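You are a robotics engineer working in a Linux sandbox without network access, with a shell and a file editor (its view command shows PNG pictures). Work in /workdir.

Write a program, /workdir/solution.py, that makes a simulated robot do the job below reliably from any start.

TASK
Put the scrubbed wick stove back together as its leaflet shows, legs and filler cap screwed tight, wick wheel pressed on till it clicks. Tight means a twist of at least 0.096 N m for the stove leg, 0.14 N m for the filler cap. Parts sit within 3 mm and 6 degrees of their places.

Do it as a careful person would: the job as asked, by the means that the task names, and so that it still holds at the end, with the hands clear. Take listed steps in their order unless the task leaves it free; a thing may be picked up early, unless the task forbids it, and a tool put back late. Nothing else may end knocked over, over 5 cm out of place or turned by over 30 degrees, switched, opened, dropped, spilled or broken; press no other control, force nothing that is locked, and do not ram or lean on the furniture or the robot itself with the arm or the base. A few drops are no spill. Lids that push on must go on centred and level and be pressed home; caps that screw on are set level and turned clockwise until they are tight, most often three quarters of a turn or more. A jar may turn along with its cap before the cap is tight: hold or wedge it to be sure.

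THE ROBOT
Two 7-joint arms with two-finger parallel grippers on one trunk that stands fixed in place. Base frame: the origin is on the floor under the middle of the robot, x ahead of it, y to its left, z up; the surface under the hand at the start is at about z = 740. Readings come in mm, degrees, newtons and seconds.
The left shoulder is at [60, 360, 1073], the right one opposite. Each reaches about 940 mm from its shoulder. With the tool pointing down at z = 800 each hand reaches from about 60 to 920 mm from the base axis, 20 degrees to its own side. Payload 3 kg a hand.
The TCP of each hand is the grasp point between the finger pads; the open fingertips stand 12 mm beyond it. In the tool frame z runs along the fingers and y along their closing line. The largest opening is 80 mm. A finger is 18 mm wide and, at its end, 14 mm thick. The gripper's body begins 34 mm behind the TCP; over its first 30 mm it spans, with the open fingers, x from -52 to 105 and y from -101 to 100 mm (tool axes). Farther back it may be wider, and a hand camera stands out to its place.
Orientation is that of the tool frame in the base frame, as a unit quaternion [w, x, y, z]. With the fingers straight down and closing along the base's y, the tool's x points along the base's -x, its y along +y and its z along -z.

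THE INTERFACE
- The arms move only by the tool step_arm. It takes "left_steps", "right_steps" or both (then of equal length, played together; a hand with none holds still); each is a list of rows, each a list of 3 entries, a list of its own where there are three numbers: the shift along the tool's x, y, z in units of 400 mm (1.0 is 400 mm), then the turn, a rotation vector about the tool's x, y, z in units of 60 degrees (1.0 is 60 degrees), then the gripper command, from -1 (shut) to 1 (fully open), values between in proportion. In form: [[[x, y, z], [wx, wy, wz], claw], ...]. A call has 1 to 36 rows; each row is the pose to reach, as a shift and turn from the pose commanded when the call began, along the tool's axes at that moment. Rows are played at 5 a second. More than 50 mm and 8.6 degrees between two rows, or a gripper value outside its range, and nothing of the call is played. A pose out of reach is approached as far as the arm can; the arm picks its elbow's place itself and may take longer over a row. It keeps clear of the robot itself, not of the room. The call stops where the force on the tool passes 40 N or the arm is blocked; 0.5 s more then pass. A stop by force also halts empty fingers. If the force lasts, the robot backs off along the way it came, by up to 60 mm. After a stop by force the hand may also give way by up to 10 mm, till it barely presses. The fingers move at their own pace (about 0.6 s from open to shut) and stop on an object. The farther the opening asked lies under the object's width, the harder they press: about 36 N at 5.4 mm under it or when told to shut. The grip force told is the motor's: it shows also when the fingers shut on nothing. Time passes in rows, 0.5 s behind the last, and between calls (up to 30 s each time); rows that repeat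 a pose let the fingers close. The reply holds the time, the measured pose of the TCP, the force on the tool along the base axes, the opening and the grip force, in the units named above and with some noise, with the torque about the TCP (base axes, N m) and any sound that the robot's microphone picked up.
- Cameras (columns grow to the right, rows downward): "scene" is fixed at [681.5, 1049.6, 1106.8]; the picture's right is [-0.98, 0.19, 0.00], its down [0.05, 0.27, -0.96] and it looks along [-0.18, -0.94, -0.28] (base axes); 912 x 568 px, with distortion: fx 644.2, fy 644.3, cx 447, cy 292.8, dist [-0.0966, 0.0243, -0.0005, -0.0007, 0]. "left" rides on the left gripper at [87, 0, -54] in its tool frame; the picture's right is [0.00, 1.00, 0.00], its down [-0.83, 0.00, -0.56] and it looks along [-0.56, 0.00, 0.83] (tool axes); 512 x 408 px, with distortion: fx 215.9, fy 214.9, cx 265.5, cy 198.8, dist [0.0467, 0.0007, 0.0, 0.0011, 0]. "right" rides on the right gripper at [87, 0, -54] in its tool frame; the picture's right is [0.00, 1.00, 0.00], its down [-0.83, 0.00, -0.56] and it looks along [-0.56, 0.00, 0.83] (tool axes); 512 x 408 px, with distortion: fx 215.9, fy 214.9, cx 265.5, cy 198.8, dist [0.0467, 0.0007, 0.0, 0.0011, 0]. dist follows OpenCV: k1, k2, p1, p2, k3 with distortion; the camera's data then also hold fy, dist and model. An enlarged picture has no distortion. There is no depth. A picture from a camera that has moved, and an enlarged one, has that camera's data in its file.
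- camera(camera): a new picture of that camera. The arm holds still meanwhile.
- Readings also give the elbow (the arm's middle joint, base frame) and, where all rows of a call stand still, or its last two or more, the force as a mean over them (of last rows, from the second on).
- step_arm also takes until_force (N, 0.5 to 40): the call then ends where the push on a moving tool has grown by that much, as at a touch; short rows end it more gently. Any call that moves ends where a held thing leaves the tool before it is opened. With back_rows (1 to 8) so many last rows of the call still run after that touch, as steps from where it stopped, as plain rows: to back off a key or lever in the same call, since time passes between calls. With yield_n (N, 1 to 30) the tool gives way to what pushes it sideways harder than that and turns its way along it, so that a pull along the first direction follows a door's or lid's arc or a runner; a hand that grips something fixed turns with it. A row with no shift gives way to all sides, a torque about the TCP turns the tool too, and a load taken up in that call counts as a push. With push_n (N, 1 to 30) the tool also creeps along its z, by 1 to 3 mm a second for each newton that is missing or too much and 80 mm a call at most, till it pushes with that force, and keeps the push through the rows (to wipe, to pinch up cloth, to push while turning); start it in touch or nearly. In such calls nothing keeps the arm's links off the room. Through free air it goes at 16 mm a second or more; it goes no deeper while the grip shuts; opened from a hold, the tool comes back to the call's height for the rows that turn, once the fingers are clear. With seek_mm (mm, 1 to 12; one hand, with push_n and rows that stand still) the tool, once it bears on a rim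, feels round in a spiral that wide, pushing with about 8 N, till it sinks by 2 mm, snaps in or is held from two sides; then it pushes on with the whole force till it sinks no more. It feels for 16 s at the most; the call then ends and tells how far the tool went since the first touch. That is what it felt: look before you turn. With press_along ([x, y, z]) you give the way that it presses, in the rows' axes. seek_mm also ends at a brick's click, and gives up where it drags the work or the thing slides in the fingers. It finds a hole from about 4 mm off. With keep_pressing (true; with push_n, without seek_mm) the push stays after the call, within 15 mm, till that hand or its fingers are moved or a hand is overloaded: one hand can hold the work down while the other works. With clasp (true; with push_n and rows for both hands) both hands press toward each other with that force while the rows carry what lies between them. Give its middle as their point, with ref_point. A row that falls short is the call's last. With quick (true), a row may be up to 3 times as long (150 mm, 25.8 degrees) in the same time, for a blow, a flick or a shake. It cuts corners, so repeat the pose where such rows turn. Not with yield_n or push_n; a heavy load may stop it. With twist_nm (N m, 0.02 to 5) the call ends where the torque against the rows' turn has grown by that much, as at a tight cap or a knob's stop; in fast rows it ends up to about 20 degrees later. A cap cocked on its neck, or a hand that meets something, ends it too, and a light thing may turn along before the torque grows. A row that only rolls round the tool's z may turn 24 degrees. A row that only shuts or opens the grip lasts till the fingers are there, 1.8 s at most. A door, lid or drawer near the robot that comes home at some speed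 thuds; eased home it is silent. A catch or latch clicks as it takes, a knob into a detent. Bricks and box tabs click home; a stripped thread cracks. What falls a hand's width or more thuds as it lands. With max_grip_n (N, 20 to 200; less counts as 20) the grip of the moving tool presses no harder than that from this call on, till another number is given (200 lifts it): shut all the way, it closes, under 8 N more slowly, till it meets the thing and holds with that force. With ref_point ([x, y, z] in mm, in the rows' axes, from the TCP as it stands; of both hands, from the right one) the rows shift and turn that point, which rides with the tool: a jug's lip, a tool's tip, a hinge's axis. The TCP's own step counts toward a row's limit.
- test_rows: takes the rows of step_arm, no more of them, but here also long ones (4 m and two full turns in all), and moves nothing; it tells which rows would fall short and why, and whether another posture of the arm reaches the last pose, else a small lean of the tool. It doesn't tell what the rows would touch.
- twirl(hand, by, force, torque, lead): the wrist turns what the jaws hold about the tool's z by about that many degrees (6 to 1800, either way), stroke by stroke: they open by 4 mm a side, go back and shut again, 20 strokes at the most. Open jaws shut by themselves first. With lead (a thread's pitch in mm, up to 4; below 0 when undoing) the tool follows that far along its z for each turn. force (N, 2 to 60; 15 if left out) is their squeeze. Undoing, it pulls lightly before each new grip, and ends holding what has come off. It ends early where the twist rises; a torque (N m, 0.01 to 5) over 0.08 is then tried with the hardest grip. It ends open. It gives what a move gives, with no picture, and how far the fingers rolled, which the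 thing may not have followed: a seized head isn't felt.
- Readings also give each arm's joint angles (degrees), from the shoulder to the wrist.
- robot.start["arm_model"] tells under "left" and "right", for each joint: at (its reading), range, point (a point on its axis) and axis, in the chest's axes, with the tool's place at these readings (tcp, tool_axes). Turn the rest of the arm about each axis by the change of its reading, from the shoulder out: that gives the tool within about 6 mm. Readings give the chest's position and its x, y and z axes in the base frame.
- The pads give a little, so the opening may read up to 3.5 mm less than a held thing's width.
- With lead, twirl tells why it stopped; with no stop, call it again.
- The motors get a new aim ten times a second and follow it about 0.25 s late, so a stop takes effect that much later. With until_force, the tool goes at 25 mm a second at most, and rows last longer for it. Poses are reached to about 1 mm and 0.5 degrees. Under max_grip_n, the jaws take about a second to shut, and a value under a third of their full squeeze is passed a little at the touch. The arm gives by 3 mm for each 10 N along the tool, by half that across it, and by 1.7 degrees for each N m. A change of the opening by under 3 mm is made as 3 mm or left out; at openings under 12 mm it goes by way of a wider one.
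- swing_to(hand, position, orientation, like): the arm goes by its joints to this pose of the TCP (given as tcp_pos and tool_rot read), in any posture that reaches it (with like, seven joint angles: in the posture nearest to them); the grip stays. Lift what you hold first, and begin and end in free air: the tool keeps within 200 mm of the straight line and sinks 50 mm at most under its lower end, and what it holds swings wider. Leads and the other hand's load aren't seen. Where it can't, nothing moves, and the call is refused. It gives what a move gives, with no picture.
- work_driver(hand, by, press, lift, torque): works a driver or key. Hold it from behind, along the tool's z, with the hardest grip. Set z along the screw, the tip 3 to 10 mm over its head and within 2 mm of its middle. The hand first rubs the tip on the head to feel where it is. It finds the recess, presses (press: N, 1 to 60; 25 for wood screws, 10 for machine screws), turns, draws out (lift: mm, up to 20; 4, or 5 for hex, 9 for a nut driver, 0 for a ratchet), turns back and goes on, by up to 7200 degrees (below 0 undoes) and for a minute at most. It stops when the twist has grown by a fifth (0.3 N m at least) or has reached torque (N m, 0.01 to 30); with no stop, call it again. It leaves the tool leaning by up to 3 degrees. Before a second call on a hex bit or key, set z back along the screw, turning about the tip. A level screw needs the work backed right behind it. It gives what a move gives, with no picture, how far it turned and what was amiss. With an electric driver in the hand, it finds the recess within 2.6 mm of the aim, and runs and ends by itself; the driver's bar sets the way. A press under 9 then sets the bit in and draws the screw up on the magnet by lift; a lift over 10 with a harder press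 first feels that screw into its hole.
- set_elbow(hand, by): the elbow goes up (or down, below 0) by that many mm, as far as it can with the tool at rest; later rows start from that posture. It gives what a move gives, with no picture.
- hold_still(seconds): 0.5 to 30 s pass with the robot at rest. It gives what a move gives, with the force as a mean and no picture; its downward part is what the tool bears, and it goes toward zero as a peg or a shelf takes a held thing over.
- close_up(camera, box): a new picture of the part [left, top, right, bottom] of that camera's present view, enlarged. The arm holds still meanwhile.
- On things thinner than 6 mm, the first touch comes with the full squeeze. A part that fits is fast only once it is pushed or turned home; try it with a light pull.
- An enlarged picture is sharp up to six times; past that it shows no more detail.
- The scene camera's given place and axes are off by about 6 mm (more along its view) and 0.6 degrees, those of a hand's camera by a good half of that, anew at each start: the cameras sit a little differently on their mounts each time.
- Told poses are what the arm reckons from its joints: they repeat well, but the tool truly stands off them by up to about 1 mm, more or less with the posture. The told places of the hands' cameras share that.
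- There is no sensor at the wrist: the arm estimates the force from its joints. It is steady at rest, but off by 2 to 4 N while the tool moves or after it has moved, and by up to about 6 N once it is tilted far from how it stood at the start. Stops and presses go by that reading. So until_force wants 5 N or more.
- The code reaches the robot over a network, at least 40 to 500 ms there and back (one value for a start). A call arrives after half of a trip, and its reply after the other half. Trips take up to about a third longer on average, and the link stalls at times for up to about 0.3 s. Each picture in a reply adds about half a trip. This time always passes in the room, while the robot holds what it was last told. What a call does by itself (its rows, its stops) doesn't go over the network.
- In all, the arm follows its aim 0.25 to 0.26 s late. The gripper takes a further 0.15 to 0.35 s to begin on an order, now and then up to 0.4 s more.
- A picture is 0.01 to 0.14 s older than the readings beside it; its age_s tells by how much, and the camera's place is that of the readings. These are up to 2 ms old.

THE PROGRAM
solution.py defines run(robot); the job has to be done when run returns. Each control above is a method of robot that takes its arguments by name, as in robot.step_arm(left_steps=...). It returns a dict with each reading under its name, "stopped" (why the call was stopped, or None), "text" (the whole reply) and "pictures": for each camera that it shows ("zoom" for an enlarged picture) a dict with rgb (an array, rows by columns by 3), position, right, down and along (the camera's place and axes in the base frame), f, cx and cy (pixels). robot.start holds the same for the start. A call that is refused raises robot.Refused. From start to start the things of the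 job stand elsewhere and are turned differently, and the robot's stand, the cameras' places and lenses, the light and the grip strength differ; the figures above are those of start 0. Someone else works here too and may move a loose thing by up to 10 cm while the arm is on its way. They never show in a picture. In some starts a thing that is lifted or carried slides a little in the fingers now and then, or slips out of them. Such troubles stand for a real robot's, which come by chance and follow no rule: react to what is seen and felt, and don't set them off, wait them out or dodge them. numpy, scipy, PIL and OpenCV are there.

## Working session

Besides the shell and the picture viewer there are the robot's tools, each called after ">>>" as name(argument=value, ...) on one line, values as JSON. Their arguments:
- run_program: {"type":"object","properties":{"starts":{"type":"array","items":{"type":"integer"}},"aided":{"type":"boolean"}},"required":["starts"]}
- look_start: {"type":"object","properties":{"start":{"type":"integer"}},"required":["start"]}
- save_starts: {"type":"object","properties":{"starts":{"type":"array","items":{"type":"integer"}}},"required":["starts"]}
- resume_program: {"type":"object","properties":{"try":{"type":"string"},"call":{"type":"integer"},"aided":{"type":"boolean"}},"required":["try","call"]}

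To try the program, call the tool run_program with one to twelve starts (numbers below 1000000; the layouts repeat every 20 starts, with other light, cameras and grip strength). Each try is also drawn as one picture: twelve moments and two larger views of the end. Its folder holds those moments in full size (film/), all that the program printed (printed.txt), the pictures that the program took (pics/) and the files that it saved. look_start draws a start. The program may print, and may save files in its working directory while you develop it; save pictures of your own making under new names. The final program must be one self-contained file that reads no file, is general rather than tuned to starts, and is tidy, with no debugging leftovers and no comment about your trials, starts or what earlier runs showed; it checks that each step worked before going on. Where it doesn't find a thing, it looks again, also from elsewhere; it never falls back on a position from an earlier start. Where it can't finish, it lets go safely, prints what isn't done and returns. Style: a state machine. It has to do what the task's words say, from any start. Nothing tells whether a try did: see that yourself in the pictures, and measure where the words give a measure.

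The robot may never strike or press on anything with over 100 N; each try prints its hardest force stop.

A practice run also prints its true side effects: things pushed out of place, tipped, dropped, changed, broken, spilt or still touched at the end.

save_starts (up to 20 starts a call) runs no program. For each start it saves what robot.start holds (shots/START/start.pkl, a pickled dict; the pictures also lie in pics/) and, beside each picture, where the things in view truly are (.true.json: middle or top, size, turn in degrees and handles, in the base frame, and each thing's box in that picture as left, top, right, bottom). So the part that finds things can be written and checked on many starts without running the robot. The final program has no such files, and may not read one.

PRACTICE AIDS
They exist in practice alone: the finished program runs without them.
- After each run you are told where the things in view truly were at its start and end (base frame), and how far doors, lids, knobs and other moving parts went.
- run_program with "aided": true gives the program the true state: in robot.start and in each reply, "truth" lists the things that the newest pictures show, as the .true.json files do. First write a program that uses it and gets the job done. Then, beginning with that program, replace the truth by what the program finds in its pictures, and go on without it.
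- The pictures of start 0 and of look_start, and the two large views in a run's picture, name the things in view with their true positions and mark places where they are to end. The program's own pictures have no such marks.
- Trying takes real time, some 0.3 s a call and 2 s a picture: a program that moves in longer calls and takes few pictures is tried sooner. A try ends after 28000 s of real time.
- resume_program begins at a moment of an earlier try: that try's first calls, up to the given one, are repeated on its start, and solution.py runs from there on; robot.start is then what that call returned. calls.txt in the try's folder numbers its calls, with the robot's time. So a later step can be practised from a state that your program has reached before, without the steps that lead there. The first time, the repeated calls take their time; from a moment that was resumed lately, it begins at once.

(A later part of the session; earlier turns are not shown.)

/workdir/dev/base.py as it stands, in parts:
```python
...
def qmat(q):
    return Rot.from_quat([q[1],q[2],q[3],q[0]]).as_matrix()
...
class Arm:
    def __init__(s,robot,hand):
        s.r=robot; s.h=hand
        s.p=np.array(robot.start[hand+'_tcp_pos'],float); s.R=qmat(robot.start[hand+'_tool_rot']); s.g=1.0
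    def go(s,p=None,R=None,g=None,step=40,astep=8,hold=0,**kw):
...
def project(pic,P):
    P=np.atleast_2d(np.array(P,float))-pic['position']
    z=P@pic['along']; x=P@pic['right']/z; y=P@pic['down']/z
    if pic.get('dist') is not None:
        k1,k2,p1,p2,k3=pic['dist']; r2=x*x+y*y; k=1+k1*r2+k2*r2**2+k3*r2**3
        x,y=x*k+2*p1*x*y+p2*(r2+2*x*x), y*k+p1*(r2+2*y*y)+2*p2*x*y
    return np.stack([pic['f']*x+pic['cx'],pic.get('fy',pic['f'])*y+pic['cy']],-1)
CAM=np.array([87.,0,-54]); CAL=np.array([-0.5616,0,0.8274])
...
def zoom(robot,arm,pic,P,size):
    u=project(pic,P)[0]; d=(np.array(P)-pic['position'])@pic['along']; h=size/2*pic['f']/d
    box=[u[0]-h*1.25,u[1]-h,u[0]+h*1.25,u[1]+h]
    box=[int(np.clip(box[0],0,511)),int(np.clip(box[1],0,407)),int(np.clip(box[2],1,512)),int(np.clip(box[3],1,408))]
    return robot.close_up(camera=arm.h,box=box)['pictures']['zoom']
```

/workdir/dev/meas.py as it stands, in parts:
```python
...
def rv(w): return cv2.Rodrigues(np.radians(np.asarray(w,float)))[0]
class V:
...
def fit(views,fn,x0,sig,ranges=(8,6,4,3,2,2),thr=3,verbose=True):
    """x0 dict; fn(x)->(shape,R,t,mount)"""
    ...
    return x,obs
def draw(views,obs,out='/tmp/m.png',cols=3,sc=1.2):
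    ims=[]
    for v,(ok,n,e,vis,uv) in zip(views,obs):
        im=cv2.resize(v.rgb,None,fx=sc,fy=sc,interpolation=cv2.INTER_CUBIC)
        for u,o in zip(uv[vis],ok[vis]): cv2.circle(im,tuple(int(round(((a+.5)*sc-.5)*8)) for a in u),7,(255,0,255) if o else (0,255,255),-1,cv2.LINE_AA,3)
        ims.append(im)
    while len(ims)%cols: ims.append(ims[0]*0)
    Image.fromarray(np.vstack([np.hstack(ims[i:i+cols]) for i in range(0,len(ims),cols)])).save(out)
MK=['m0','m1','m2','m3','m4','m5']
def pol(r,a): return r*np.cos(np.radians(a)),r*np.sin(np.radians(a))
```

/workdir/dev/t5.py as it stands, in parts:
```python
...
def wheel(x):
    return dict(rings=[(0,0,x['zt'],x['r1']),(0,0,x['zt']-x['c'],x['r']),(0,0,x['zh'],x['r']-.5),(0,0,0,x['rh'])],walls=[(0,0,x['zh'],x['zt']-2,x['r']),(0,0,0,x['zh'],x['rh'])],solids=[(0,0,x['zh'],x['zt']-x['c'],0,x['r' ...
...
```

```bash
cd /workdir/dev; cat > t7.py <<'E'
from base import *
D=pickle.load(open('d6.pkl','rb'))
np.set_printoptions(precision=2,suppress=True,linewidth=150)
for tag in ('tankL','plate','tankR','stand'):
    for p in D[tag][:5]:
        R=qmat(p['quat']); A=np.array([p['right'],p['down'],p['along']]).T
        print(tag,R.T@(p['position']-p['tcp']),(R.T@A)[:,2]*100,(R.T@A)[:,0]*100)
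for s in range(0,20,3):
    d=pickle.load(open(f'../shots/{s}/start.pkl','rb'))
    print(s,[ (qmat(d[h+'_tool_rot']).T@(d['pictures'][h]['position']-d[h+'_tcp_pos']), round(d['pictures'][h]['f'],1), d['pictures'][h]['cx'],d['pictures'][h]['cy'],d['pictures'][h]['rgb'].shape[:2]) for h in ('left','right')])
# gripper outline on the plane through the TCP
ims=[]
for k in (0,2):
    p=D['grip'][k]; t=np.array(p['tcp']); res=.5
    xs=np.arange(130,-130,-res); zs=np.arange(210,-30,-res); X,Z=np.meshgrid(xs,zs)
    uv=project(p,np.stack([t[0]+X.ravel(),t[1]+0*X.ravel(),t[2]+Z.ravel()],1)).reshape(*X.shape,2).astype(np.float32)
    im=cv2.remap(p['rgb'],uv[...,0],uv[...,1],cv2.INTER_CUBIC)
    for x in range(-120,121,20): cv2.line(im,(int((130-x)/res),0),(int((130-x)/res),600),(255,0,0) if x==0 else (0,160,255),1); cv2.putText(im,str(x),(int((130-x)/res)-12,475),0,.35,(255,255,0))
    for z in range(-20,201,20): cv2.line(im,(0,int((210-z)/res)),(600,int((210-z)/res)),(255,0,0) if z==0 else (0,160,255),1); cv2.putText(im,str(z),(0,int((210-z)/res)),0,.35,(255,255,0))
    ims.append(im)
Image.fromarray(np.hstack(ims)).resize((1456,672)).save('/tmp/m.png')
E
python3 t7.py
```

```text
tankL [ 88.21   0.25 -52.96] [-56.18   0.06  82.73] [  0.05 100.    -0.04]
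tankL [ 87.89  -0.2  -54.08] [-56.09   0.05  82.77] [ -0.03 100.    -0.09]
tankL [ 87.33  -1.4  -53.81] [-56.02   0.17  82.84] [  0.06 100.    -0.18]
tankL [ 86.43  -1.77 -54.31] [-56.    -0.05  82.85] [ 0.   99.99  0.07]
tankL [ 88.14   1.13 -53.47] [-56.43   0.12  82.56] [ -0.06 100.    -0.18]
plate [ 88.4  -0.2 -53.9] [-56.27   0.18  82.67] [ -0.08 100.    -0.27]
plate [ 87.68  -1.23 -54.03] [-56.15  -0.05  82.75] [  0.04 100.     0.08]
plate [ 87.92   1.09 -52.81] [-56.32   0.08  82.65] [ -0.02 100.    -0.11]
tankR [ 87.04  -0.09 -53.88] [-56.17   0.22  82.73] [  0.11 100.    -0.19]
tankR [ 86.53   0.36 -54.08] [-56.27   0.16  82.66] [ -0.04 100.    -0.21]
tankR [ 86.52  -0.04 -54.12] [-56.17   0.04  82.73] [ -0.06 100.    -0.11]
tankR [ 86.41   0.04 -54.21] [-56.44  -0.05  82.55] [ -0.18 100.    -0.05]
tankR [ 86.7    0.21 -54.05] [-56.02  -0.03  82.84] [ -0.03 100.     0.02]
stand [ 86.48   0.07 -54.11] [-56.08   0.03  82.8 ] [ -0.07 100.    -0.08]
stand [ 86.22   0.1  -54.39] [-56.21   0.04  82.7 ] [ -0.06 100.01  -0.09]
stand [ 86.99  -0.01 -54.02] [-56.07   0.09  82.79] [  0.07 100.    -0.07]
0 [(array([ 88.3,  -0.1, -53.9]), 215.9, 265.5, 198.8, (408, 512)), (array([ 86.7 ,   0.27, -53.9 ]), 215.9, 265.5, 198.8, (408, 512))]
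3 [(array([ 88.21,   0.38, -53.82]), 215.9, 265.5, 198.8, (408, 512)), (array([ 88.4 ,   0.08, -52.9 ]), 215.9, 265.5, 198.8, (408, 512))]
6 [(array([ 85.9,   0.7, -53.6]), 215.9, 265.5, 198.8, (408, 512)), (array([ 86.39,  -0.03, -54.07]), 215.9, 265.5, 198.8, (408, 512))]
9 [(array([ 87.5,   1.3, -53.9]), 215.9, 265.5, 198.8, (408, 512)), (array([ 86.6,   0.1, -53.9]), 215.9, 265.5, 198.8, (408, 512))]
12 [(array([ 87.8,   0.5, -53.6]), 215.9, 265.5, 198.8, (408, 512)), (array([ 86.4,   0.1, -54.3]), 215.9, 265.5, 198.8, (408, 512))]
15 [(array([ 88.2 ,  -0.18, -53.7 ]), 215.9, 265.5, 198.8, (408, 512)), (array([ 86.7,   0.1, -53.7]), 215.9, 265.5, 198.8, (408, 512))]
18 [(array([ 86.3 ,  -1.94, -53.9 ]), 215.9, 265.5, 198.8, (408, 512)), (array([ 86.9,   0. , -54.1]), 215.9, 265.5, 198.8, (408, 512))]
```

View /tmp/m.png

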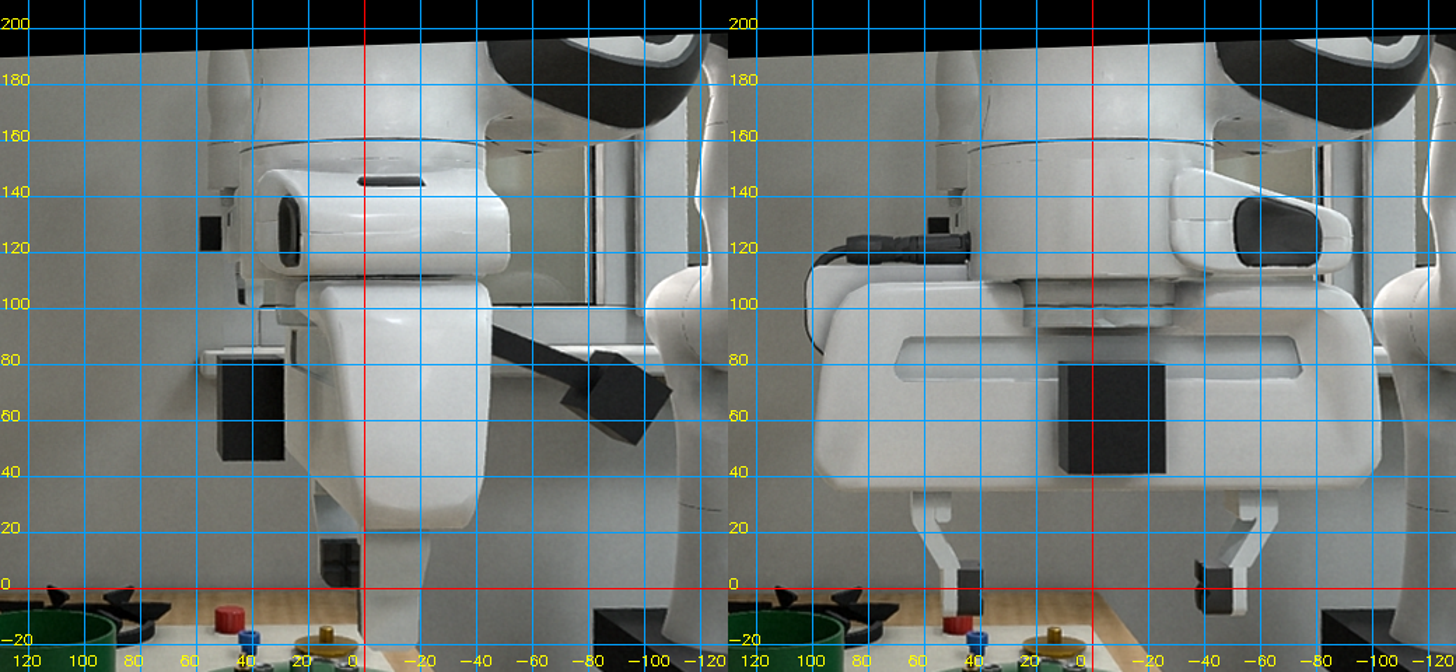

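```bash
cd /workdir/dev; cat > t8.py <<'E'
from meas import *
from base import qmat,CAM
D=pickle.load(open('d6.pkl','rb')); M=pickle.load(open('m6.pkl','rb'))
def fn(x):
    rings=[];sol=[]
    for k in range(6):
        c=pol(37,30+60*k); rings+=[(*c,22,9.15)]; sol.append((*c,0,22,6.5,9.15))
    rings+=[(-83,0,16.1,10.95)]
    return dict(rings=rings,solids=sol),rv([0,0,x['yaw']]),np.array([x['x'],x['y'],x['z']]),np.array([x[k] for k in MK])
al=np.array([-0.5616,0,0.8274]); al/=np.linalg.norm(al); AC=np.array([[0,1,0],np.cross(al,[0,1,0]),al]).T
for tag in ('tankL','tankR'):
  for mode in 'abc':
    vs=[V(p) for p in D[tag]]
    for v,p in zip(vs,D[tag]):
        if mode=='b': v.p0=p['tcp']+v.A0@AC.T@CAM
        if mode=='c': v.A0=qmat(p['quat'])@AC; v.p0=p['tcp']+qmat(p['quat'])@CAM
    x={k:M[tag][k] for k in ['x','y','z','yaw']+MK}
    print(tag,mode,end=' ')
    x,obs=fit(vs,fn,x,dict(x=20,y=20,z=20,yaw=5,m0=10,m1=10,m2=10,m3=2,m4=2,m5=2),ranges=(5,4,3,2,2))
    out=[]
    for v in vs:
        y,_=fit([v],fn,x,dict(x=5,y=5,yaw=1),ranges=(3,2,2),verbose=False); out.append([y[k]-x[k] for k in ('x','y','yaw')])
    print(np.round(out,2).T)
E
python3 t8.py
```

```text
tankL a n 2330 med 0.15 x=553.20 y=45.61 z=800.00 yaw=0.20 m0=-1.14 m1=-4.03 m2=-5.37 m3=-0.03 m4=0.09 m5=-0.11
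[[-0.05 -0.04  0.12 -0.03  0.06 -0.15  0.  ]
 [ 0.26 -0.15 -0.12  0.01  0.02 -0.18  0.04]
 [ 0.02 -0.02 -0.    0.02  0.03 -0.07 -0.  ]]
tankL b n 2323 med 0.13 x=554.90 y=45.53 z=799.72 yaw=0.12 m0=-1.71 m1=-3.67 m2=-4.86 m3=0.01 m4=0.19 m5=-0.00
[[-0.03 -0.41  0.02  0.05  0.18  0.03 -0.01]
 [-0.    0.03 -0.06 -0.03  0.13 -0.06  0.01]
 [-0.01 -0.01  0.    0.01  0.   -0.02 -0.02]]
tankL c n 2324 med 0.16 x=554.81 y=45.11 z=799.72 yaw=0.14 m0=-1.66 m1=-3.52 m2=-4.88 m3=0.03 m4=0.14 m5=-0.02
[[ 0.03 -0.13 -0.05 -0.01  0.13  0.08 -0.  ]
 [ 0.07  0.12 -0.29 -0.01 -0.28  0.25  0.04]
 [-0.01 -0.   -0.   -0.01  0.06  0.08 -0.  ]]
tankR a n 2334 med 0.18 x=554.94 y=45.76 z=800.30 yaw=-0.06 m0=3.24 m1=-0.66 m2=4.16 m3=-0.06 m4=-0.17 m5=-0.04
[[-0.07  0.02  0.07 -0.08  0.22 -0.24 -0.05]
 [ 0.02  0.03 -0.13  0.29  0.   -0.22 -0.03]
 [ 0.01 -0.01 -0.03  0.02 -0.03 -0.    0.  ]]
tankR b n 2329 med 0.14 x=555.08 y=45.36 z=799.70 yaw=-0.23 m0=4.16 m1=-0.40 m2=4.78 m3=-0.03 m4=-0.38 m5=0.08
[[-0.   -0.22  0.04  0.02  0.1   0.01 -0.03]
 [ 0.05 -0.21  0.12  0.03 -0.   -0.08 -0.02]
 [ 0.05 -0.05 -0.05  0.02 -0.04 -0.08  0.01]]
tankR c n 2326 med 0.18 x=555.36 y=44.82 z=800.38 yaw=-0.25 m0=2.98 m1=0.70 m2=4.13 m3=0.11 m4=-0.19 m5=0.19
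[[ 0.04 -0.78  0.05  0.04  0.05  0.09 -0.03]
 [-0.09 -0.3   0.38 -0.02  0.01  0.14 -0.03]
 [-0.03 -0.02 -0.04  0.1  -0.07 -0.03  0.01]]
```

```bash
mkdir -p /workdir/src; cd /workdir/src; cat > 10_geometry.py <<'E'
"""Reassembles a wick stove in the order of its leaflet.

Each hand camera is calibrated on the tank.  A state machine then takes the parts one by one:
find, pick, measure in the hand, seat, fasten, verify.  All parts are bodies of revolution, so one
model (a few tubes and their edges) serves for finding, measuring and collision checks.
Units are mm, degrees and newtons; poses are 4 x 4 matrices in the base frame.
"""
from dataclasses import dataclass, field
from enum import Enum, auto
from itertools import product

import cv2
import numpy as np
from scipy import ndimage, signal
from scipy.spatial.transform import Rotation

# ------------------------------------------------------------------------------------- geometry

EX, EY, EZ = np.eye(3)


def unit(v):
    return np.asarray(v, float) / (np.linalg.norm(v) + 1e-12)


def pose(shift=(0, 0, 0), turn=(0, 0, 0)):
    """Pose from a position and a rotation vector."""
    T = np.eye(4)
    T[:3, :3] = cv2.Rodrigues(np.radians(np.asarray(turn, float)))[0]
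    T[:3, 3] = shift
    return T


def spin(angle):
    return pose(turn=EZ * angle)


def inverse(T):
    out = np.eye(4)
    out[:3, :3] = T[:3, :3].T
    out[:3, 3] = -T[:3, :3].T @ T[:3, 3]
    return out


def apply(T, points):
    return np.asarray(points, float) @ T[:3, :3].T + T[:3, 3]


def turn_of(T):
    return Rotation.from_matrix(T[:3, :3]).as_rotvec(degrees=True)


def raised(T, height):
    return pose(EZ * height) @ T


def placed(T, position):
    out = T.copy()
    out[:3, 3] = position
    return out


def turned(T, turn, about):
    """T turned by a rotation vector of the base frame about a point."""
    return pose(about, turn) @ pose(-np.asarray(about, float)) @ T


def swing(a, b):
    """The shortest rotation vector that takes direction a to direction b."""
    normal = np.cross(a, b)
    if np.linalg.norm(normal) < 1e-6:
        normal = np.cross(a, EX if abs(a[0]) < 0.9 else EY)
    return unit(normal) * angle_between(a, b)


def angle_between(a, b):
    return float(np.degrees(np.arccos(np.clip(unit(a) @ unit(b), -1, 1))))


def heading(v):
    return float(np.degrees(np.arctan2(v[1], v[0])))


def wrap(angle, period=360):
    return (angle + period / 2) % period - period / 2


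def polar(radius, angle):
    return radius * np.cos(np.radians(angle)), radius * np.sin(np.radians(angle))


def hand_pose(position, yaw=0.0, pitch=0.0):
    """Fingers down and camera toward the robot, then pitched (above 0 lifts the camera) and yawed."""
    return pose(position, EZ * yaw) @ pose(turn=EY * (180 + pitch))

E
cat > 20_parts.py <<'E'

# ---------------------------------------------------------------------------------------- parts


@dataclass
class Shape:
    """A body in its own frame: origin in the middle of its foot, z along its axis."""
    tubes: list                                 # solid: x, y, bottom, top, inner and outer radius
    rings: list                                 # circular edges: x, y, z, radius
    walls: list = field(default_factory=list)   # cylinder outlines: x, y, bottom, top, radius
    lines: list = field(default_factory=list)   # straight edges: two end points

    def __post_init__(self):
        self.tubes = np.array(self.tubes, float)
        self.height = self.tubes[:, 3].max()
        self.radius = (np.hypot(self.tubes[:, 0], self.tubes[:, 1]) + self.tubes[:, 5]).max()
        points, tangents = [], []
        for x, y, z, r in self.rings:
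            a = np.linspace(0, 2 * np.pi, int(np.clip(2 * r + 20, 24, 120)), endpoint=False)
            points.append(np.stack([x + r * np.cos(a), y + r * np.sin(a), z + 0 * a], 1))
            tangents.append(np.stack([-np.sin(a), np.cos(a), 0 * a], 1))
        for a, b in self.lines:
            points.append(np.linspace(a, b, 10))
            tangents.append(np.tile(unit(np.subtract(b, a)), (10, 1)))
        self.points, self.tangents = np.vstack(points), np.vstack(tangents)

    def edges(self, eye):
        """Points and tangents of the edges that can be seen from eye."""
        points, tangents = [self.points], [self.tangents]
        for x, y, z0, z1, r in self.walls:
            reach = np.hypot(eye[0] - x, eye[1] - y)
            if reach > r * 1.05:
                z = np.linspace(z0, z1, int(np.clip((z1 - z0) / 2, 4, 20)))
                for side in (-1, 1):
                    dx, dy = polar(r, heading(eye[:2] - (x, y)) + side * np.degrees(np.arccos(r / reach)))
                    points.append(np.stack([x + dx + 0 * z, y + dy + 0 * z, z], 1))
                    tangents.append(np.tile(EZ, (len(z), 1)))
        points, tangents = np.vstack(points), np.vstack(tangents)
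        seen = ~self.hides(points, eye)
        return points[seen], tangents[seen]

    def hides(self, points, eye, skin=0.3):
        """Whether the body lies between each point and eye."""
        x, y, z0, z1, inner, outer = self.tubes.T[:, :, None]
        dx, dy, dz = (eye - points).T
        dz = np.where(abs(dz) < 1e-6, 1e-6, dz)
        px, py = points[:, 0] - x, points[:, 1] - y
        enter, leave = (z0 + skin - points[:, 2]) / dz, (z1 - skin - points[:, 2]) / dz
        t0, t1 = np.clip(np.minimum(enter, leave), 0, 1), np.clip(np.maximum(enter, leave), 0, 1)
        nearest = np.clip(-(px * dx + py * dy) / (dx * dx + dy * dy + 1e-9), t0, t1)
        r0, r1, least = (np.hypot(px + t * dx, py + t * dy) for t in (t0, t1, nearest))
        meets_wall = (np.maximum(r0, r1) > inner + skin) | (inner == 0)
        return ((t1 > t0) & (least < outer - skin) & meets_wall).any(0)

    def distance(self, points):
        """Signed distance of each point from the body."""
        x, y, z0, z1, inner, outer = self.tubes.T[:, :, None]
        r = np.hypot(points[:, 0] - x, points[:, 1] - y)
        across = np.maximum(r - outer, np.where(inner > 0, inner - r, -outer))
        along = np.maximum(z0 - points[:, 2], points[:, 2] - z1)
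        outside = np.hypot(np.maximum(across, 0), np.maximum(along, 0))
        return (outside + np.minimum(np.maximum(across, along), 0)).min(0)


def sleeve_shape(inner, outer, height):
    return Shape(tubes=[(0, 0, 0, height, inner, outer)],
                 rings=[(0, 0, z, r) for z in (0, height) for r in (inner, outer)],
                 walls=[(0, 0, 2, height - 2, outer)])


MAT_THICKNESS = 10.0
TANK_TOP = 52.0
WICK_TUBES = [polar(37, 30 + 60 * k) for k in range(6)]
STUDS = [polar(90, 120 * k) for k in range(3)]
NECK = polar(83, 180)
SPINDLE = polar(84, -60)

TANK = Shape(
    tubes=[(0, 0, 0, TANK_TOP - 3, 0, 104.5), (0, 0, 0, TANK_TOP, 0, 100), (*NECK, TANK_TOP, 66, 8.5, 11),
           (*SPINDLE, TANK_TOP, 67, 0, 3)]
    + [(*c, TANK_TOP, 72, 6.5, 9.15) for c in WICK_TUBES] + [(*c, TANK_TOP, 63, 0, 2.8) for c in STUDS],
    rings=[(*NECK, 66.1, 10.95)] + [(*c, 72, 9.15) for c in WICK_TUBES])

E
cat > 30_vision.py <<'E'

# --------------------------------------------------------------------------------------- vision


class View:
    """A picture without distortion, and the pose of the hand that took it."""

    def __init__(self, picture, tool, mount, opening):
        self.rgb = picture["rgb"]
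        self.smooth = cv2.GaussianBlur(self.rgb.astype(np.float32), (0, 0), 0.8)
        self.focal, self.centre = picture["f"], np.array([picture["cx"], picture["cy"]])
        self.tool, self.mount, self.opening = tool, mount, opening

    @property
    def camera(self):
        return self.tool @ self.mount

    @property
    def eye(self):
        return self.camera[:3, 3]

    def project(self, points):
        q = apply(inverse(self.camera), points)
        return self.focal * q[..., :2] / np.maximum(q[..., 2:], 1) + self.centre

    def ray(self, pixel):
        return unit(self.camera[:3, :3] @ np.append((np.asarray(pixel) - self.centre) / self.focal, 1))

    def on_plane(self, pixel, z):
        ray = self.ray(pixel)
        return self.eye + ray * (z - self.eye[2]) / ray[2]

    def pixels_per_mm(self, point):
        return self.focal / max(apply(inverse(self.camera), point)[2], 1)

    def inside(self, pixels, margin=3):
        size = np.array(self.rgb.shape[1::-1])
        return ((pixels >= margin) & (pixels <= size - 1 - margin)).all(-1)

    def outline(self, shape, T, screens=()):
        """Visible edge points of a shape at T: in its own frame, in pixels, and their normals."""
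        own, tangents = shape.edges(apply(inverse(T), self.eye))
        points = apply(T, own)
        pixels = self.project(points)
        along = self.project(points + 0.1 * tangents @ T[:3, :3].T) - pixels
        normals = along[:, ::-1] * (1, -1) / (np.linalg.norm(along, axis=1, keepdims=True) + 1e-9)
        seen = self.inside(pixels) & ~behind_fingers(self, points)
        for other, at in screens:
            seen &= ~other.hides(apply(inverse(at), points), apply(inverse(at), self.eye))
        return own[seen], pixels[seen], normals[seen]

    def sample(self, image, pixels):
        pixels = pixels.astype(np.float32)
        return cv2.remap(image, pixels[..., 0], pixels[..., 1], cv2.INTER_LINEAR,
                         borderMode=cv2.BORDER_REPLICATE)


def finger_boxes(opening):
    """Opposite corners of the boxes that make up the two fingers, in the tool frame."""
    layers = [(9, 0, 14, -7, 12), (9.5, 6, 19, -13, -7), (10, 10, 23, -19, -13), (10.5, 11, 26, -34, -19)]
    return [((-half, min(ys), z0), (half, max(ys), z1))
            for half, inner, outer, z0, z1 in layers for side in (-1, 1)
            for ys in [(side * (opening / 2 + inner), side * (opening / 2 + outer))]]


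def behind_fingers(view, points, margin=1.2):
    """Whether the fingers of the hand that took the view cover each point."""
    boxes = np.array(finger_boxes(view.opening))
    eye = view.mount[:3, 3]
    rays = apply(inverse(view.tool), points) - eye
    rays = np.where(abs(rays) < 1e-6, 1e-6, rays)
    a, b = (boxes[:, :1] - margin - eye) / rays, (boxes[:, 1:] + margin - eye) / rays
    enter, leave = np.minimum(a, b).max(2), np.maximum(a, b).min(2)
    return ((enter < leave) & (enter < 1.05)).any(0)


def match_edges(view, shape, T, reach, screens=()):
    """For each model edge point, the picture's edge within reach pixels along its normal."""
    own, pixels, normals = view.outline(shape, T, screens)
    if len(own) == 0:
        return own, pixels, normals, np.zeros(0), np.zeros(0)
    steps = np.arange(-reach - 1, reach + 1.01, 0.5)
    across = pixels[:, None] + normals[:, None] * steps[:, None]
    along = (normals[:, ::-1] * (-1, 1))[:, None]
    profile = sum(view.sample(view.smooth, across + k * along) for k in (-1.5, 0, 1.5)) / 3
    slope = np.linalg.norm(profile[:, 2:] - profile[:, :-2], axis=2)
    peak = (slope[:, 1:-1] >= slope[:, 2:]) & (slope[:, 1:-1] > slope[:, :-2])
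    merit = peak * np.sqrt(slope[:, 1:-1]) * np.exp(-0.5 * (steps[2:-2] / (0.6 * reach)) ** 2)
    best, rows = merit.argmax(1) + 1, np.arange(len(own))
    before, strength, after = slope[rows, best - 1], slope[rows, best], slope[rows, best + 1]
    fraction = np.clip(0.5 * (before - after) / np.minimum(before - 2 * strength + after, -1e-6), -0.5, 0.5)
    offset = steps[best + 1] + 0.5 * fraction
    return own, pixels + normals * offset[:, None], normals, offset, strength * (merit.max(1) > 0)


def edge_equations(view, T, match, tolerance):
    """Misses in pixels, their weights, the points, and how the misses grow as the points move."""
    own, found, normals, _, strength = match
    points = apply(T, own)
    q = apply(inverse(view.camera), points)
    miss = ((view.project(points) - found) * normals).sum(1)
    slope = np.column_stack([normals, -(normals * q[:, :2]).sum(1) / q[:, 2]]) * view.focal / q[:, 2:]
    weight = np.clip((strength - 1.5) / 5, 0, 1) / (1 + (miss / tolerance) ** 2)
    return miss, weight, points, slope @ view.camera[:3, :3].T


def twist_columns(points, slope, frame):
    """Derivatives of the misses by a shift along and a turn about the axes of a frame."""
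    R = frame[:3, :3]
    return np.hstack([slope @ R, np.radians(np.cross(points - frame[:3, 3], slope) @ R)])


def fit(views, shape, T, spread, reach=3.0, frame=None, screens=()):
    """Refines a pose on the edges in the views, from up to reach mm away.

    spread tells how far the pose may be off: along, then about the axes of the frame.
    """
    middle = apply(T, EZ * shape.height / 2)
    frame = pose(middle) if frame is None else frame
    prior = np.diag(1 / np.maximum(spread, 1e-3) ** 2)
    twist, start = np.zeros(6), T
    scale = [view.pixels_per_mm(middle) for view in views]
    for share in (1, 0.7, 0.5, 0.3, 0.15, 0):
        reaches = [np.clip(share * reach * s, 2, 30) for s in scale]
        matches = [match_edges(view, shape, T, r, screens) for view, r in zip(views, reaches)]
        for _ in range(3):
            H, g = prior.copy(), prior @ twist
            for view, match, r in zip(views, matches, reaches):
                miss, weight, points, slope = edge_equations(view, T, match, max(0.6, r / 4))
                J = twist_columns(points, slope, frame)
                H += 0.2 * (J.T * weight) @ J
                g += 0.2 * (J.T * weight) @ miss
            twist -= np.linalg.solve(H, g)
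            T = frame @ pose(twist[:3], twist[3:]) @ inverse(frame) @ start
    return T


def support(views, shape, T, screens=()):
    """The share of the shape's visible edges that the views confirm."""
    matches = [match_edges(view, shape, T, 2.5, screens) for view in views]
    votes = np.concatenate([np.clip((m[4] - 1.5) / 3, 0, 1) * (abs(m[3]) < 1.3) for m in matches])
    return votes.mean() if len(votes) >= 20 else 0.0


def slide(view, shape, T, reach, screens=()):
    """The level shift of T, within reach mm, that lays its outline best on the picture's edges."""
    own, pixels, normals = view.outline(shape, T, screens)
    if len(own) < 20:
        return T, 0.0
    keep = slice(None, None, max(1, len(own) // 150))
    points, normals = apply(T, own[keep]), normals[keep]
    step = max(1.5 / view.pixels_per_mm(points.mean(0)), reach / 30)
    blurred = cv2.GaussianBlur(view.smooth, (0, 0), 0.5 * step * view.pixels_per_mm(points.mean(0)))
    line = np.arange(-reach, reach + step / 2, step)
    shifts = np.array([(x, y, 0) for x in line for y in line])
    pixels = view.project(points + shifts[:, None])
    contrast = np.linalg.norm(view.sample(blurred, pixels + normals) - view.sample(blurred, pixels - normals), axis=2)
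    merit = (np.sqrt(np.minimum(contrast, 40)) * view.inside(pixels)).mean(1)
    return pose(shifts[merit.argmax()]) @ T, merit.max()


def calibrate_mount(views, poses):
    """The camera's mount and the tank's pose that reconcile the tank poses fitted view by view."""
    matches = [match_edges(view, TANK, T, 2) for view, T in zip(views, poses)]
    tank = pose(poses[0][:3, 3], EZ * heading(poses[0][:3, 0]))
    mount, drift = views[0].mount, np.zeros(12)
    prior = np.diag(1 / np.array([50, 50, 50, 0.01, 0.01, 10, 4, 4, 4, 0.4, 0.4, 0.4]) ** 2)
    for tolerance in (30, 10, 3, 1, 0.6, 0.6):
        H, g = prior.copy(), prior @ drift
        for view, match in zip(views, matches):
            miss, weight, points, slope = edge_equations(view, tank, match, tolerance)
            J = np.hstack([twist_columns(points, slope, tank), -twist_columns(points, slope, view.camera)])
            H += 0.05 * (J.T * weight) @ J
            g += 0.05 * (J.T * weight) @ miss
        change = -np.linalg.solve(H, g)
        drift += change
        tank, mount = tank @ pose(change[:3], change[3:6]), mount @ pose(change[6:9], change[9:])
        for view in views:
            view.mount = mount
    return mount, tank


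def plan_view(view, image, z, corner, size, step):
    """The image as it lies on the level plane at z: rows run along x, columns along y."""
    x, y = np.meshgrid(*(corner[k] + step * np.arange(int(size[k] / step)) for k in (0, 1)), indexing="ij")
    pixels = view.project(np.stack([x, y, np.full(x.shape, z)], -1))
    return view.sample(image, pixels), view.inside(pixels, 1)


def rough_tank(view, z):
    """Middle of the largest green disc at height z, or None where there is none of the tank's size."""
    corner, step = view.eye[:2] - (400, 600), 3.0
    plan, seen = plan_view(view, view.smooth, z, corner, (900, 1200), step)
    green = (plan[..., 1] > 1.25 * plan[..., 0] + 3) & (plan[..., 1] > 1.1 * plan[..., 2]) & seen
    depth = ndimage.distance_transform_edt(ndimage.binary_fill_holes(ndimage.binary_closing(green))) * step
    if depth.max() < 85:
        return None
    return np.append(corner + step * np.array(np.unravel_index(depth.argmax(), depth.shape)), z)

E
cat > 40_arm.py <<'E'

# ------------------------------------------------------------------------------------------ arm


class Trouble(Exception):
    """A step did not go as it should."""


class Arm:
    """One arm with its gripper and its camera."""

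    def __init__(self, robot, side):
        self.robot, self.side = robot, side
        self.sign = 1 if side == "left" else -1
        self.read(robot.start)
        self.lens = robot.start["pictures"][side]
        along = unit([-0.5616, 0, 0.8274])
        self.told_mount = pose((87, 0, -54))
        self.told_mount[:3, :3] = np.column_stack([EY, np.cross(along, EY), along])
        self.mount = self.told_mount
        self.claw = 1.0

    def read(self, reply):
        w, x, y, z = reply[self.side + "_tool_rot"]
        self.tool = pose(reply[self.side + "_tcp_pos"], Rotation.from_quat([x, y, z, w]).as_rotvec(degrees=True))
        self.opening = reply[self.side + "_gripper_width"]
        self.force = np.array(reply[self.side + "_contact_force"])
        self.joints = np.array(reply[self.side + "_joint angles"])
        self.reply = reply
        return reply

    def play(self, poses, **options):
        """Runs through poses, one row each; returns why the call was stopped, or None."""
        for first in range(0, len(poses), 36):
            steps = [inverse(self.tool) @ T for T in poses[first:first + 36]]
            rows = [[(s[:3, 3] / 400).tolist(), (turn_of(s) / 60).tolist(), self.claw] for s in steps]
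            reply = self.read(self.robot.step_arm(**{self.side + "_steps": rows}, **options))
            if reply["stopped"]:
                return reply["stopped"]
        return None

    def go(self, goal, pace=35.0):
        step = inverse(self.tool) @ goal
        n = int(max(np.linalg.norm(step[:3, 3]) / pace, np.linalg.norm(turn_of(step)) / 7)) + 1
        return self.play([self.tool @ pose(step[:3, 3] * k / n, turn_of(step) * k / n) for k in range(1, n + 1)] + [goal])

    def aimed(self, point, distance, yaw, pitch):
        """The tool pose that puts the point in the middle of the picture."""
        T = hand_pose((0, 0, 0), yaw, pitch)
        return placed(T, point - apply(T @ self.mount, EZ * distance))

    def shoot(self, box):
        height, width = self.lens["rgb"].shape[:2]
        box = np.clip(np.round(box), 0, (width, height, width, height)).astype(int).tolist()
        reply = self.robot.close_up(camera=self.side, box=box)
        if self.side + "_tcp_pos" in reply:
            self.read(reply)
        picture = reply["pictures"]["zoom"]
        axes = np.column_stack([picture["right"], picture["down"], picture["along"]])
        tool = self.tool.copy()
        tool[:3, :3] = Rotation.from_matrix(axes @ self.told_mount[:3, :3].T).as_matrix()
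        return View(picture, tool, self.mount, self.opening)

    def overview(self):
        """The widest picture that the fingers stay out of."""
        f, cx, cy = self.lens["f"], self.lens["cx"], self.lens["cy"]
        return self.shoot((cx - 0.78 * f, cy - 0.92 * f, cx + 0.78 * f, cy + 0.32 * f))

    def look(self, points, margin):
        """An enlarged picture that holds the points and margin mm around them."""
        q = apply(inverse(self.tool @ self.mount), np.atleast_2d(points))
        flat = q[:, :2] / np.maximum(q[:, 2:], 10)
        flat *= 1 + self.lens["dist"][0] * (flat ** 2).sum(1, keepdims=True)
        pixels = self.lens["f"] * flat + (self.lens["cx"], self.lens["cy"])
        border = margin * self.lens["f"] / np.maximum(q[:, 2:], 10)
        size = np.array(self.lens["rgb"].shape[1::-1])
        low, high = np.clip((pixels - border).min(0), 0, size), np.clip((pixels + border).max(0), 0, size)
        half = size * max(((high - low) / size).max(), 1 / 6) / 2
        middle = np.clip((low + high) / 2, half, size - half)
        return self.shoot(np.concatenate([middle - half, middle + half]))

E
cat > /workdir/dev/collect.py <<'E'
import pickle
CALIBRATION_POSES = [(0, 30, 300), (-70, 5, 270), (0, -15, 280), (50, 15, 260)]
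def run(robot):
    arms=[Arm(robot,'left'),Arm(robot,'right')]; out={}
    for a in arms:
        a.go(raised(a.tool,1120-a.tool[2,3])); a.go(hand_pose((480,a.sign*400,1120)))
    a=arms[0]; a.go(hand_pose((560,150,1130),0,12))
    v=a.overview(); c=rough_tank(v,802); print('rough',c); out['first']=[v]
    print(robot.close_up(camera='left',box=[0,0,512,408]).keys())
    for a in arms:
        views=[];poses=[];T=None
        for yaw,pitch,d in CALIBRATION_POSES:
            a.go(a.aimed(c,d,yaw*a.sign,pitch)); v=a.look(c+EZ*10,95)
            if T is None:
                T=max((slide(v,TANK,pose(c-EZ*52,EZ*y),22) for y in range(0,60,8)),key=lambda s:s[1])[0]
                T=fit([v],TANK,T,(5,5,5,.1,.1,5),3)
                T=max((T@spin(60*k) for k in range(6)),key=lambda T:support([v],TANK,T))
            P=fit([v],TANK,slide(v,TANK,T,14)[0],(5,5,8,.5,.5,2),2)
            views.append(v);poses.append(P)
        a.mount,T=calibrate_mount(views,poses)
        d=inverse(a.told_mount)@a.mount
        print(a.side,T[:3,3].round(2),round(heading(T[:3,0]),2),d[:3,3].round(1),turn_of(d).round(2),[round(support([v],TANK,T),2) for v in views])
        out['cal'+a.side]=views; out['tank'+a.side]=T; c=apply(T,EZ*52)
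        out['survey'+a.side]=[]
        for y in (170,400):
            H=hand_pose((0,0,0),0,10); a.go(placed(H,T[:3,3]+(-15,a.sign*y,450)-apply(H@a.mount,(0,0,0))))
            out['survey'+a.side].append(a.overview())
        a.go(hand_pose((450,a.sign*480,1120)))
    pickle.dump({k:[dict(rgb=v.rgb,f=v.focal,cx=v.centre[0],cy=v.centre[1],tool=v.tool,mount=v.mount,opening=v.opening) for v in x] if isinstance(x,list) else x for k,x in out.items()},open('data.pkl','wb'))
E
cd /workdir; cat src/[1-4]0_*.py dev/collect.py > solution.py
```

```text
(no output)
```

>>> run_program(starts=[0,5])

```text
start 0: the program ran to its end; ended at 52 s after 33 calls; force stops 0; side effects: none; picture: runs/007_start0/film.png
truly, at the start (base frame, mm): brass wick holder middle [534.0, 316.0, 770.0], turned -107.0 degrees; brass wick holder middle [570.0, 298.0, 770.0], turned 176.0 degrees; brass wick holder middle [510.0, 492.0, 760.0], turned -1.0 degrees; brass wick holder middle [458.0, 196.0, 770.0], turned 116.0 degrees; brass wick holder middle [426.0, 372.0, 760.0], turned 0.0 degrees; brass wick holder middle [519.0, 230.0, 770.0], turned -107.0 degrees; wick trough middle [525.0, -155.0, 762.0], turned -90.0 degrees; narrow flame sleeve middle [643.0, 227.0, 785.0], turned -118.0 degrees; wide flame sleeve middle [760.0, 154.0, 786.0], turned -113.0 degrees; chimney jacket middle [756.0, 5.0, 798.0], turned 93.0 degrees; flame spreader middle [495.0, -280.0, 762.0], turned -90.0 degrees; stove top plate middle [725.0, 421.0, 757.0], turned 89.0 degrees; pot stand middle [736.0, -364.0, 766.0], turned -4.0 degrees; fuel strainer middle [571.0, -273.0, 761.0], turned -128.0 degrees; stove leg middle [495.0, 350.0, 823.0], turned -90.0 degrees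; stove leg middle [495.0, 400.0, 823.0], turned -90.0 degrees
truly, at the end (base frame, mm): brass wick holder middle [534.0, 316.0, 770.0], turned -107.0 degrees; brass wick holder middle [570.0, 298.0, 770.0], turned 176.0 degrees; brass wick holder middle [510.0, 492.0, 760.0], turned -1.0 degrees; brass wick holder middle [458.0, 196.0, 770.0], turned 116.0 degrees; brass wick holder middle [426.0, 372.0, 760.0], turned 0.0 degrees; brass wick holder middle [519.0, 230.0, 770.0], turned -107.0 degrees; wick trough middle [525.0, -155.0, 762.0], turned -90.0 degrees; narrow flame sleeve middle [643.0, 227.0, 785.0], turned -118.0 degrees; wide flame sleeve middle [760.0, 154.0, 786.0], turned -113.0 degrees; chimney jacket middle [756.0, 5.0, 798.0], turned 93.0 degrees; flame spreader middle [495.0, -280.0, 762.0], turned -90.0 degrees; stove top plate middle [725.0, 421.0, 757.0], turned 89.0 degrees; pot stand middle [736.0, -364.0, 766.0], turned -4.0 degrees; fuel strainer middle [571.0, -273.0, 761.0], turned -128.0 degrees; stove leg middle [495.0, 350.0, 823.0], turned -90.0 degrees; stove leg middle [495.0, 400.0, 823.0], turned -90.0 degrees
rough [560.48219719  48.35700948 802.        ]
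dict_keys(['stopped', 'text', '1.04 times; it has an f, cx and cy of its own', 'pictures'])
left [554.77  45.48 749.37] 0.12 [-1.1 -3.1 -4.7] [ 0.19  0.1  -0.02] [np.float32(1.0), np.float32(0.99), np.float32(0.99), np.float32(1.0)]
right [555.1   45.47 749.51] 0.02 [ 2.8 -0.6  4.8] [-0.08 -0.1  -0.13] [np.float32(1.0), np.float32(0.99), np.float32(0.99), np.float32(1.0)]

start 5: the program ran to its end; ended at 48 s after 33 calls; force stops 0; side effects: none; picture: runs/007_start5/film.png
truly, at the start (base frame, mm): brass wick holder middle [679.0, 271.0, 770.0], turned -165.0 degrees; brass wick holder middle [651.0, 242.0, 770.0], turned -90.0 degrees; brass wick holder middle [603.0, 476.0, 770.0], turned -5.0 degrees; brass wick holder middle [630.0, 191.0, 770.0], turned 127.0 degrees; brass wick holder middle [507.0, 403.0, 770.0], turned -84.0 degrees; brass wick holder middle [688.0, 212.0, 770.0], turned -97.0 degrees; wick trough middle [575.0, -155.0, 762.0], turned -90.0 degrees; narrow flame sleeve middle [868.0, 19.0, 781.0], turned -87.0 degrees; wide flame sleeve middle [777.0, 244.0, 786.0], turned -172.0 degrees; chimney jacket middle [795.0, -100.0, 798.0], turned -94.0 degrees; flame spreader middle [589.0, -286.0, 762.0], turned 120.0 degrees; stove top plate middle [790.0, 435.0, 757.0], turned -89.0 degrees; pot stand middle [761.0, -288.0, 766.0], turned -176.0 degrees; fuel strainer middle [633.0, -408.0, 751.0], turned 106.0 degrees; stove leg middle [545.0, 350.0, 823.0], turned -90.0 degrees; stove leg middle [545.0, 400.0, 823.0], turned -90.0 degrees
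truly, at the end (base frame, mm): brass wick holder middle [679.0, 271.0, 770.0], turned -165.0 degrees; brass wick holder middle [651.0, 242.0, 770.0], turned -90.0 degrees; brass wick holder middle [603.0, 476.0, 770.0], turned -5.0 degrees; brass wick holder middle [630.0, 191.0, 770.0], turned 127.0 degrees; brass wick holder middle [507.0, 403.0, 770.0], turned -84.0 degrees; brass wick holder middle [688.0, 212.0, 770.0], turned -97.0 degrees; wick trough middle [575.0, -155.0, 762.0], turned -90.0 degrees; narrow flame sleeve middle [868.0, 19.0, 781.0], turned -87.0 degrees; wide flame sleeve middle [777.0, 244.0, 786.0], turned -172.0 degrees; chimney jacket middle [795.0, -100.0, 798.0], turned -94.0 degrees; flame spreader middle [589.0, -286.0, 762.0], turned 120.0 degrees; stove top plate middle [790.0, 435.0, 757.0], turned -89.0 degrees; pot stand middle [761.0, -288.0, 766.0], turned -176.0 degrees; fuel strainer middle [633.0, -408.0, 751.0], turned 106.0 degrees; stove leg middle [545.0, 350.0, 823.0], turned -90.0 degrees; stove leg middle [545.0, 400.0, 823.0], turned -90.0 degrees
rough [601.23495878  55.46584197 802.        ]
dict_keys(['stopped', 'text', '1.04 times; it has an f, cx and cy of its own', 'pictures'])
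left [605.52  45.97 749.8 ] 0.07 [-5.4  2.4 -6.1] [-0.12 -0.26  0.03] [np.float32(1.0), np.float32(0.99), np.float32(0.98), np.float32(1.0)]
right [604.4   44.74 748.85] 0.1 [ 0.8 -0.2 -5.6] [ 0.    0.01 -0.01] [np.float32(1.0), np.float32(0.99), np.float32(0.98), np.float32(0.99)]
```

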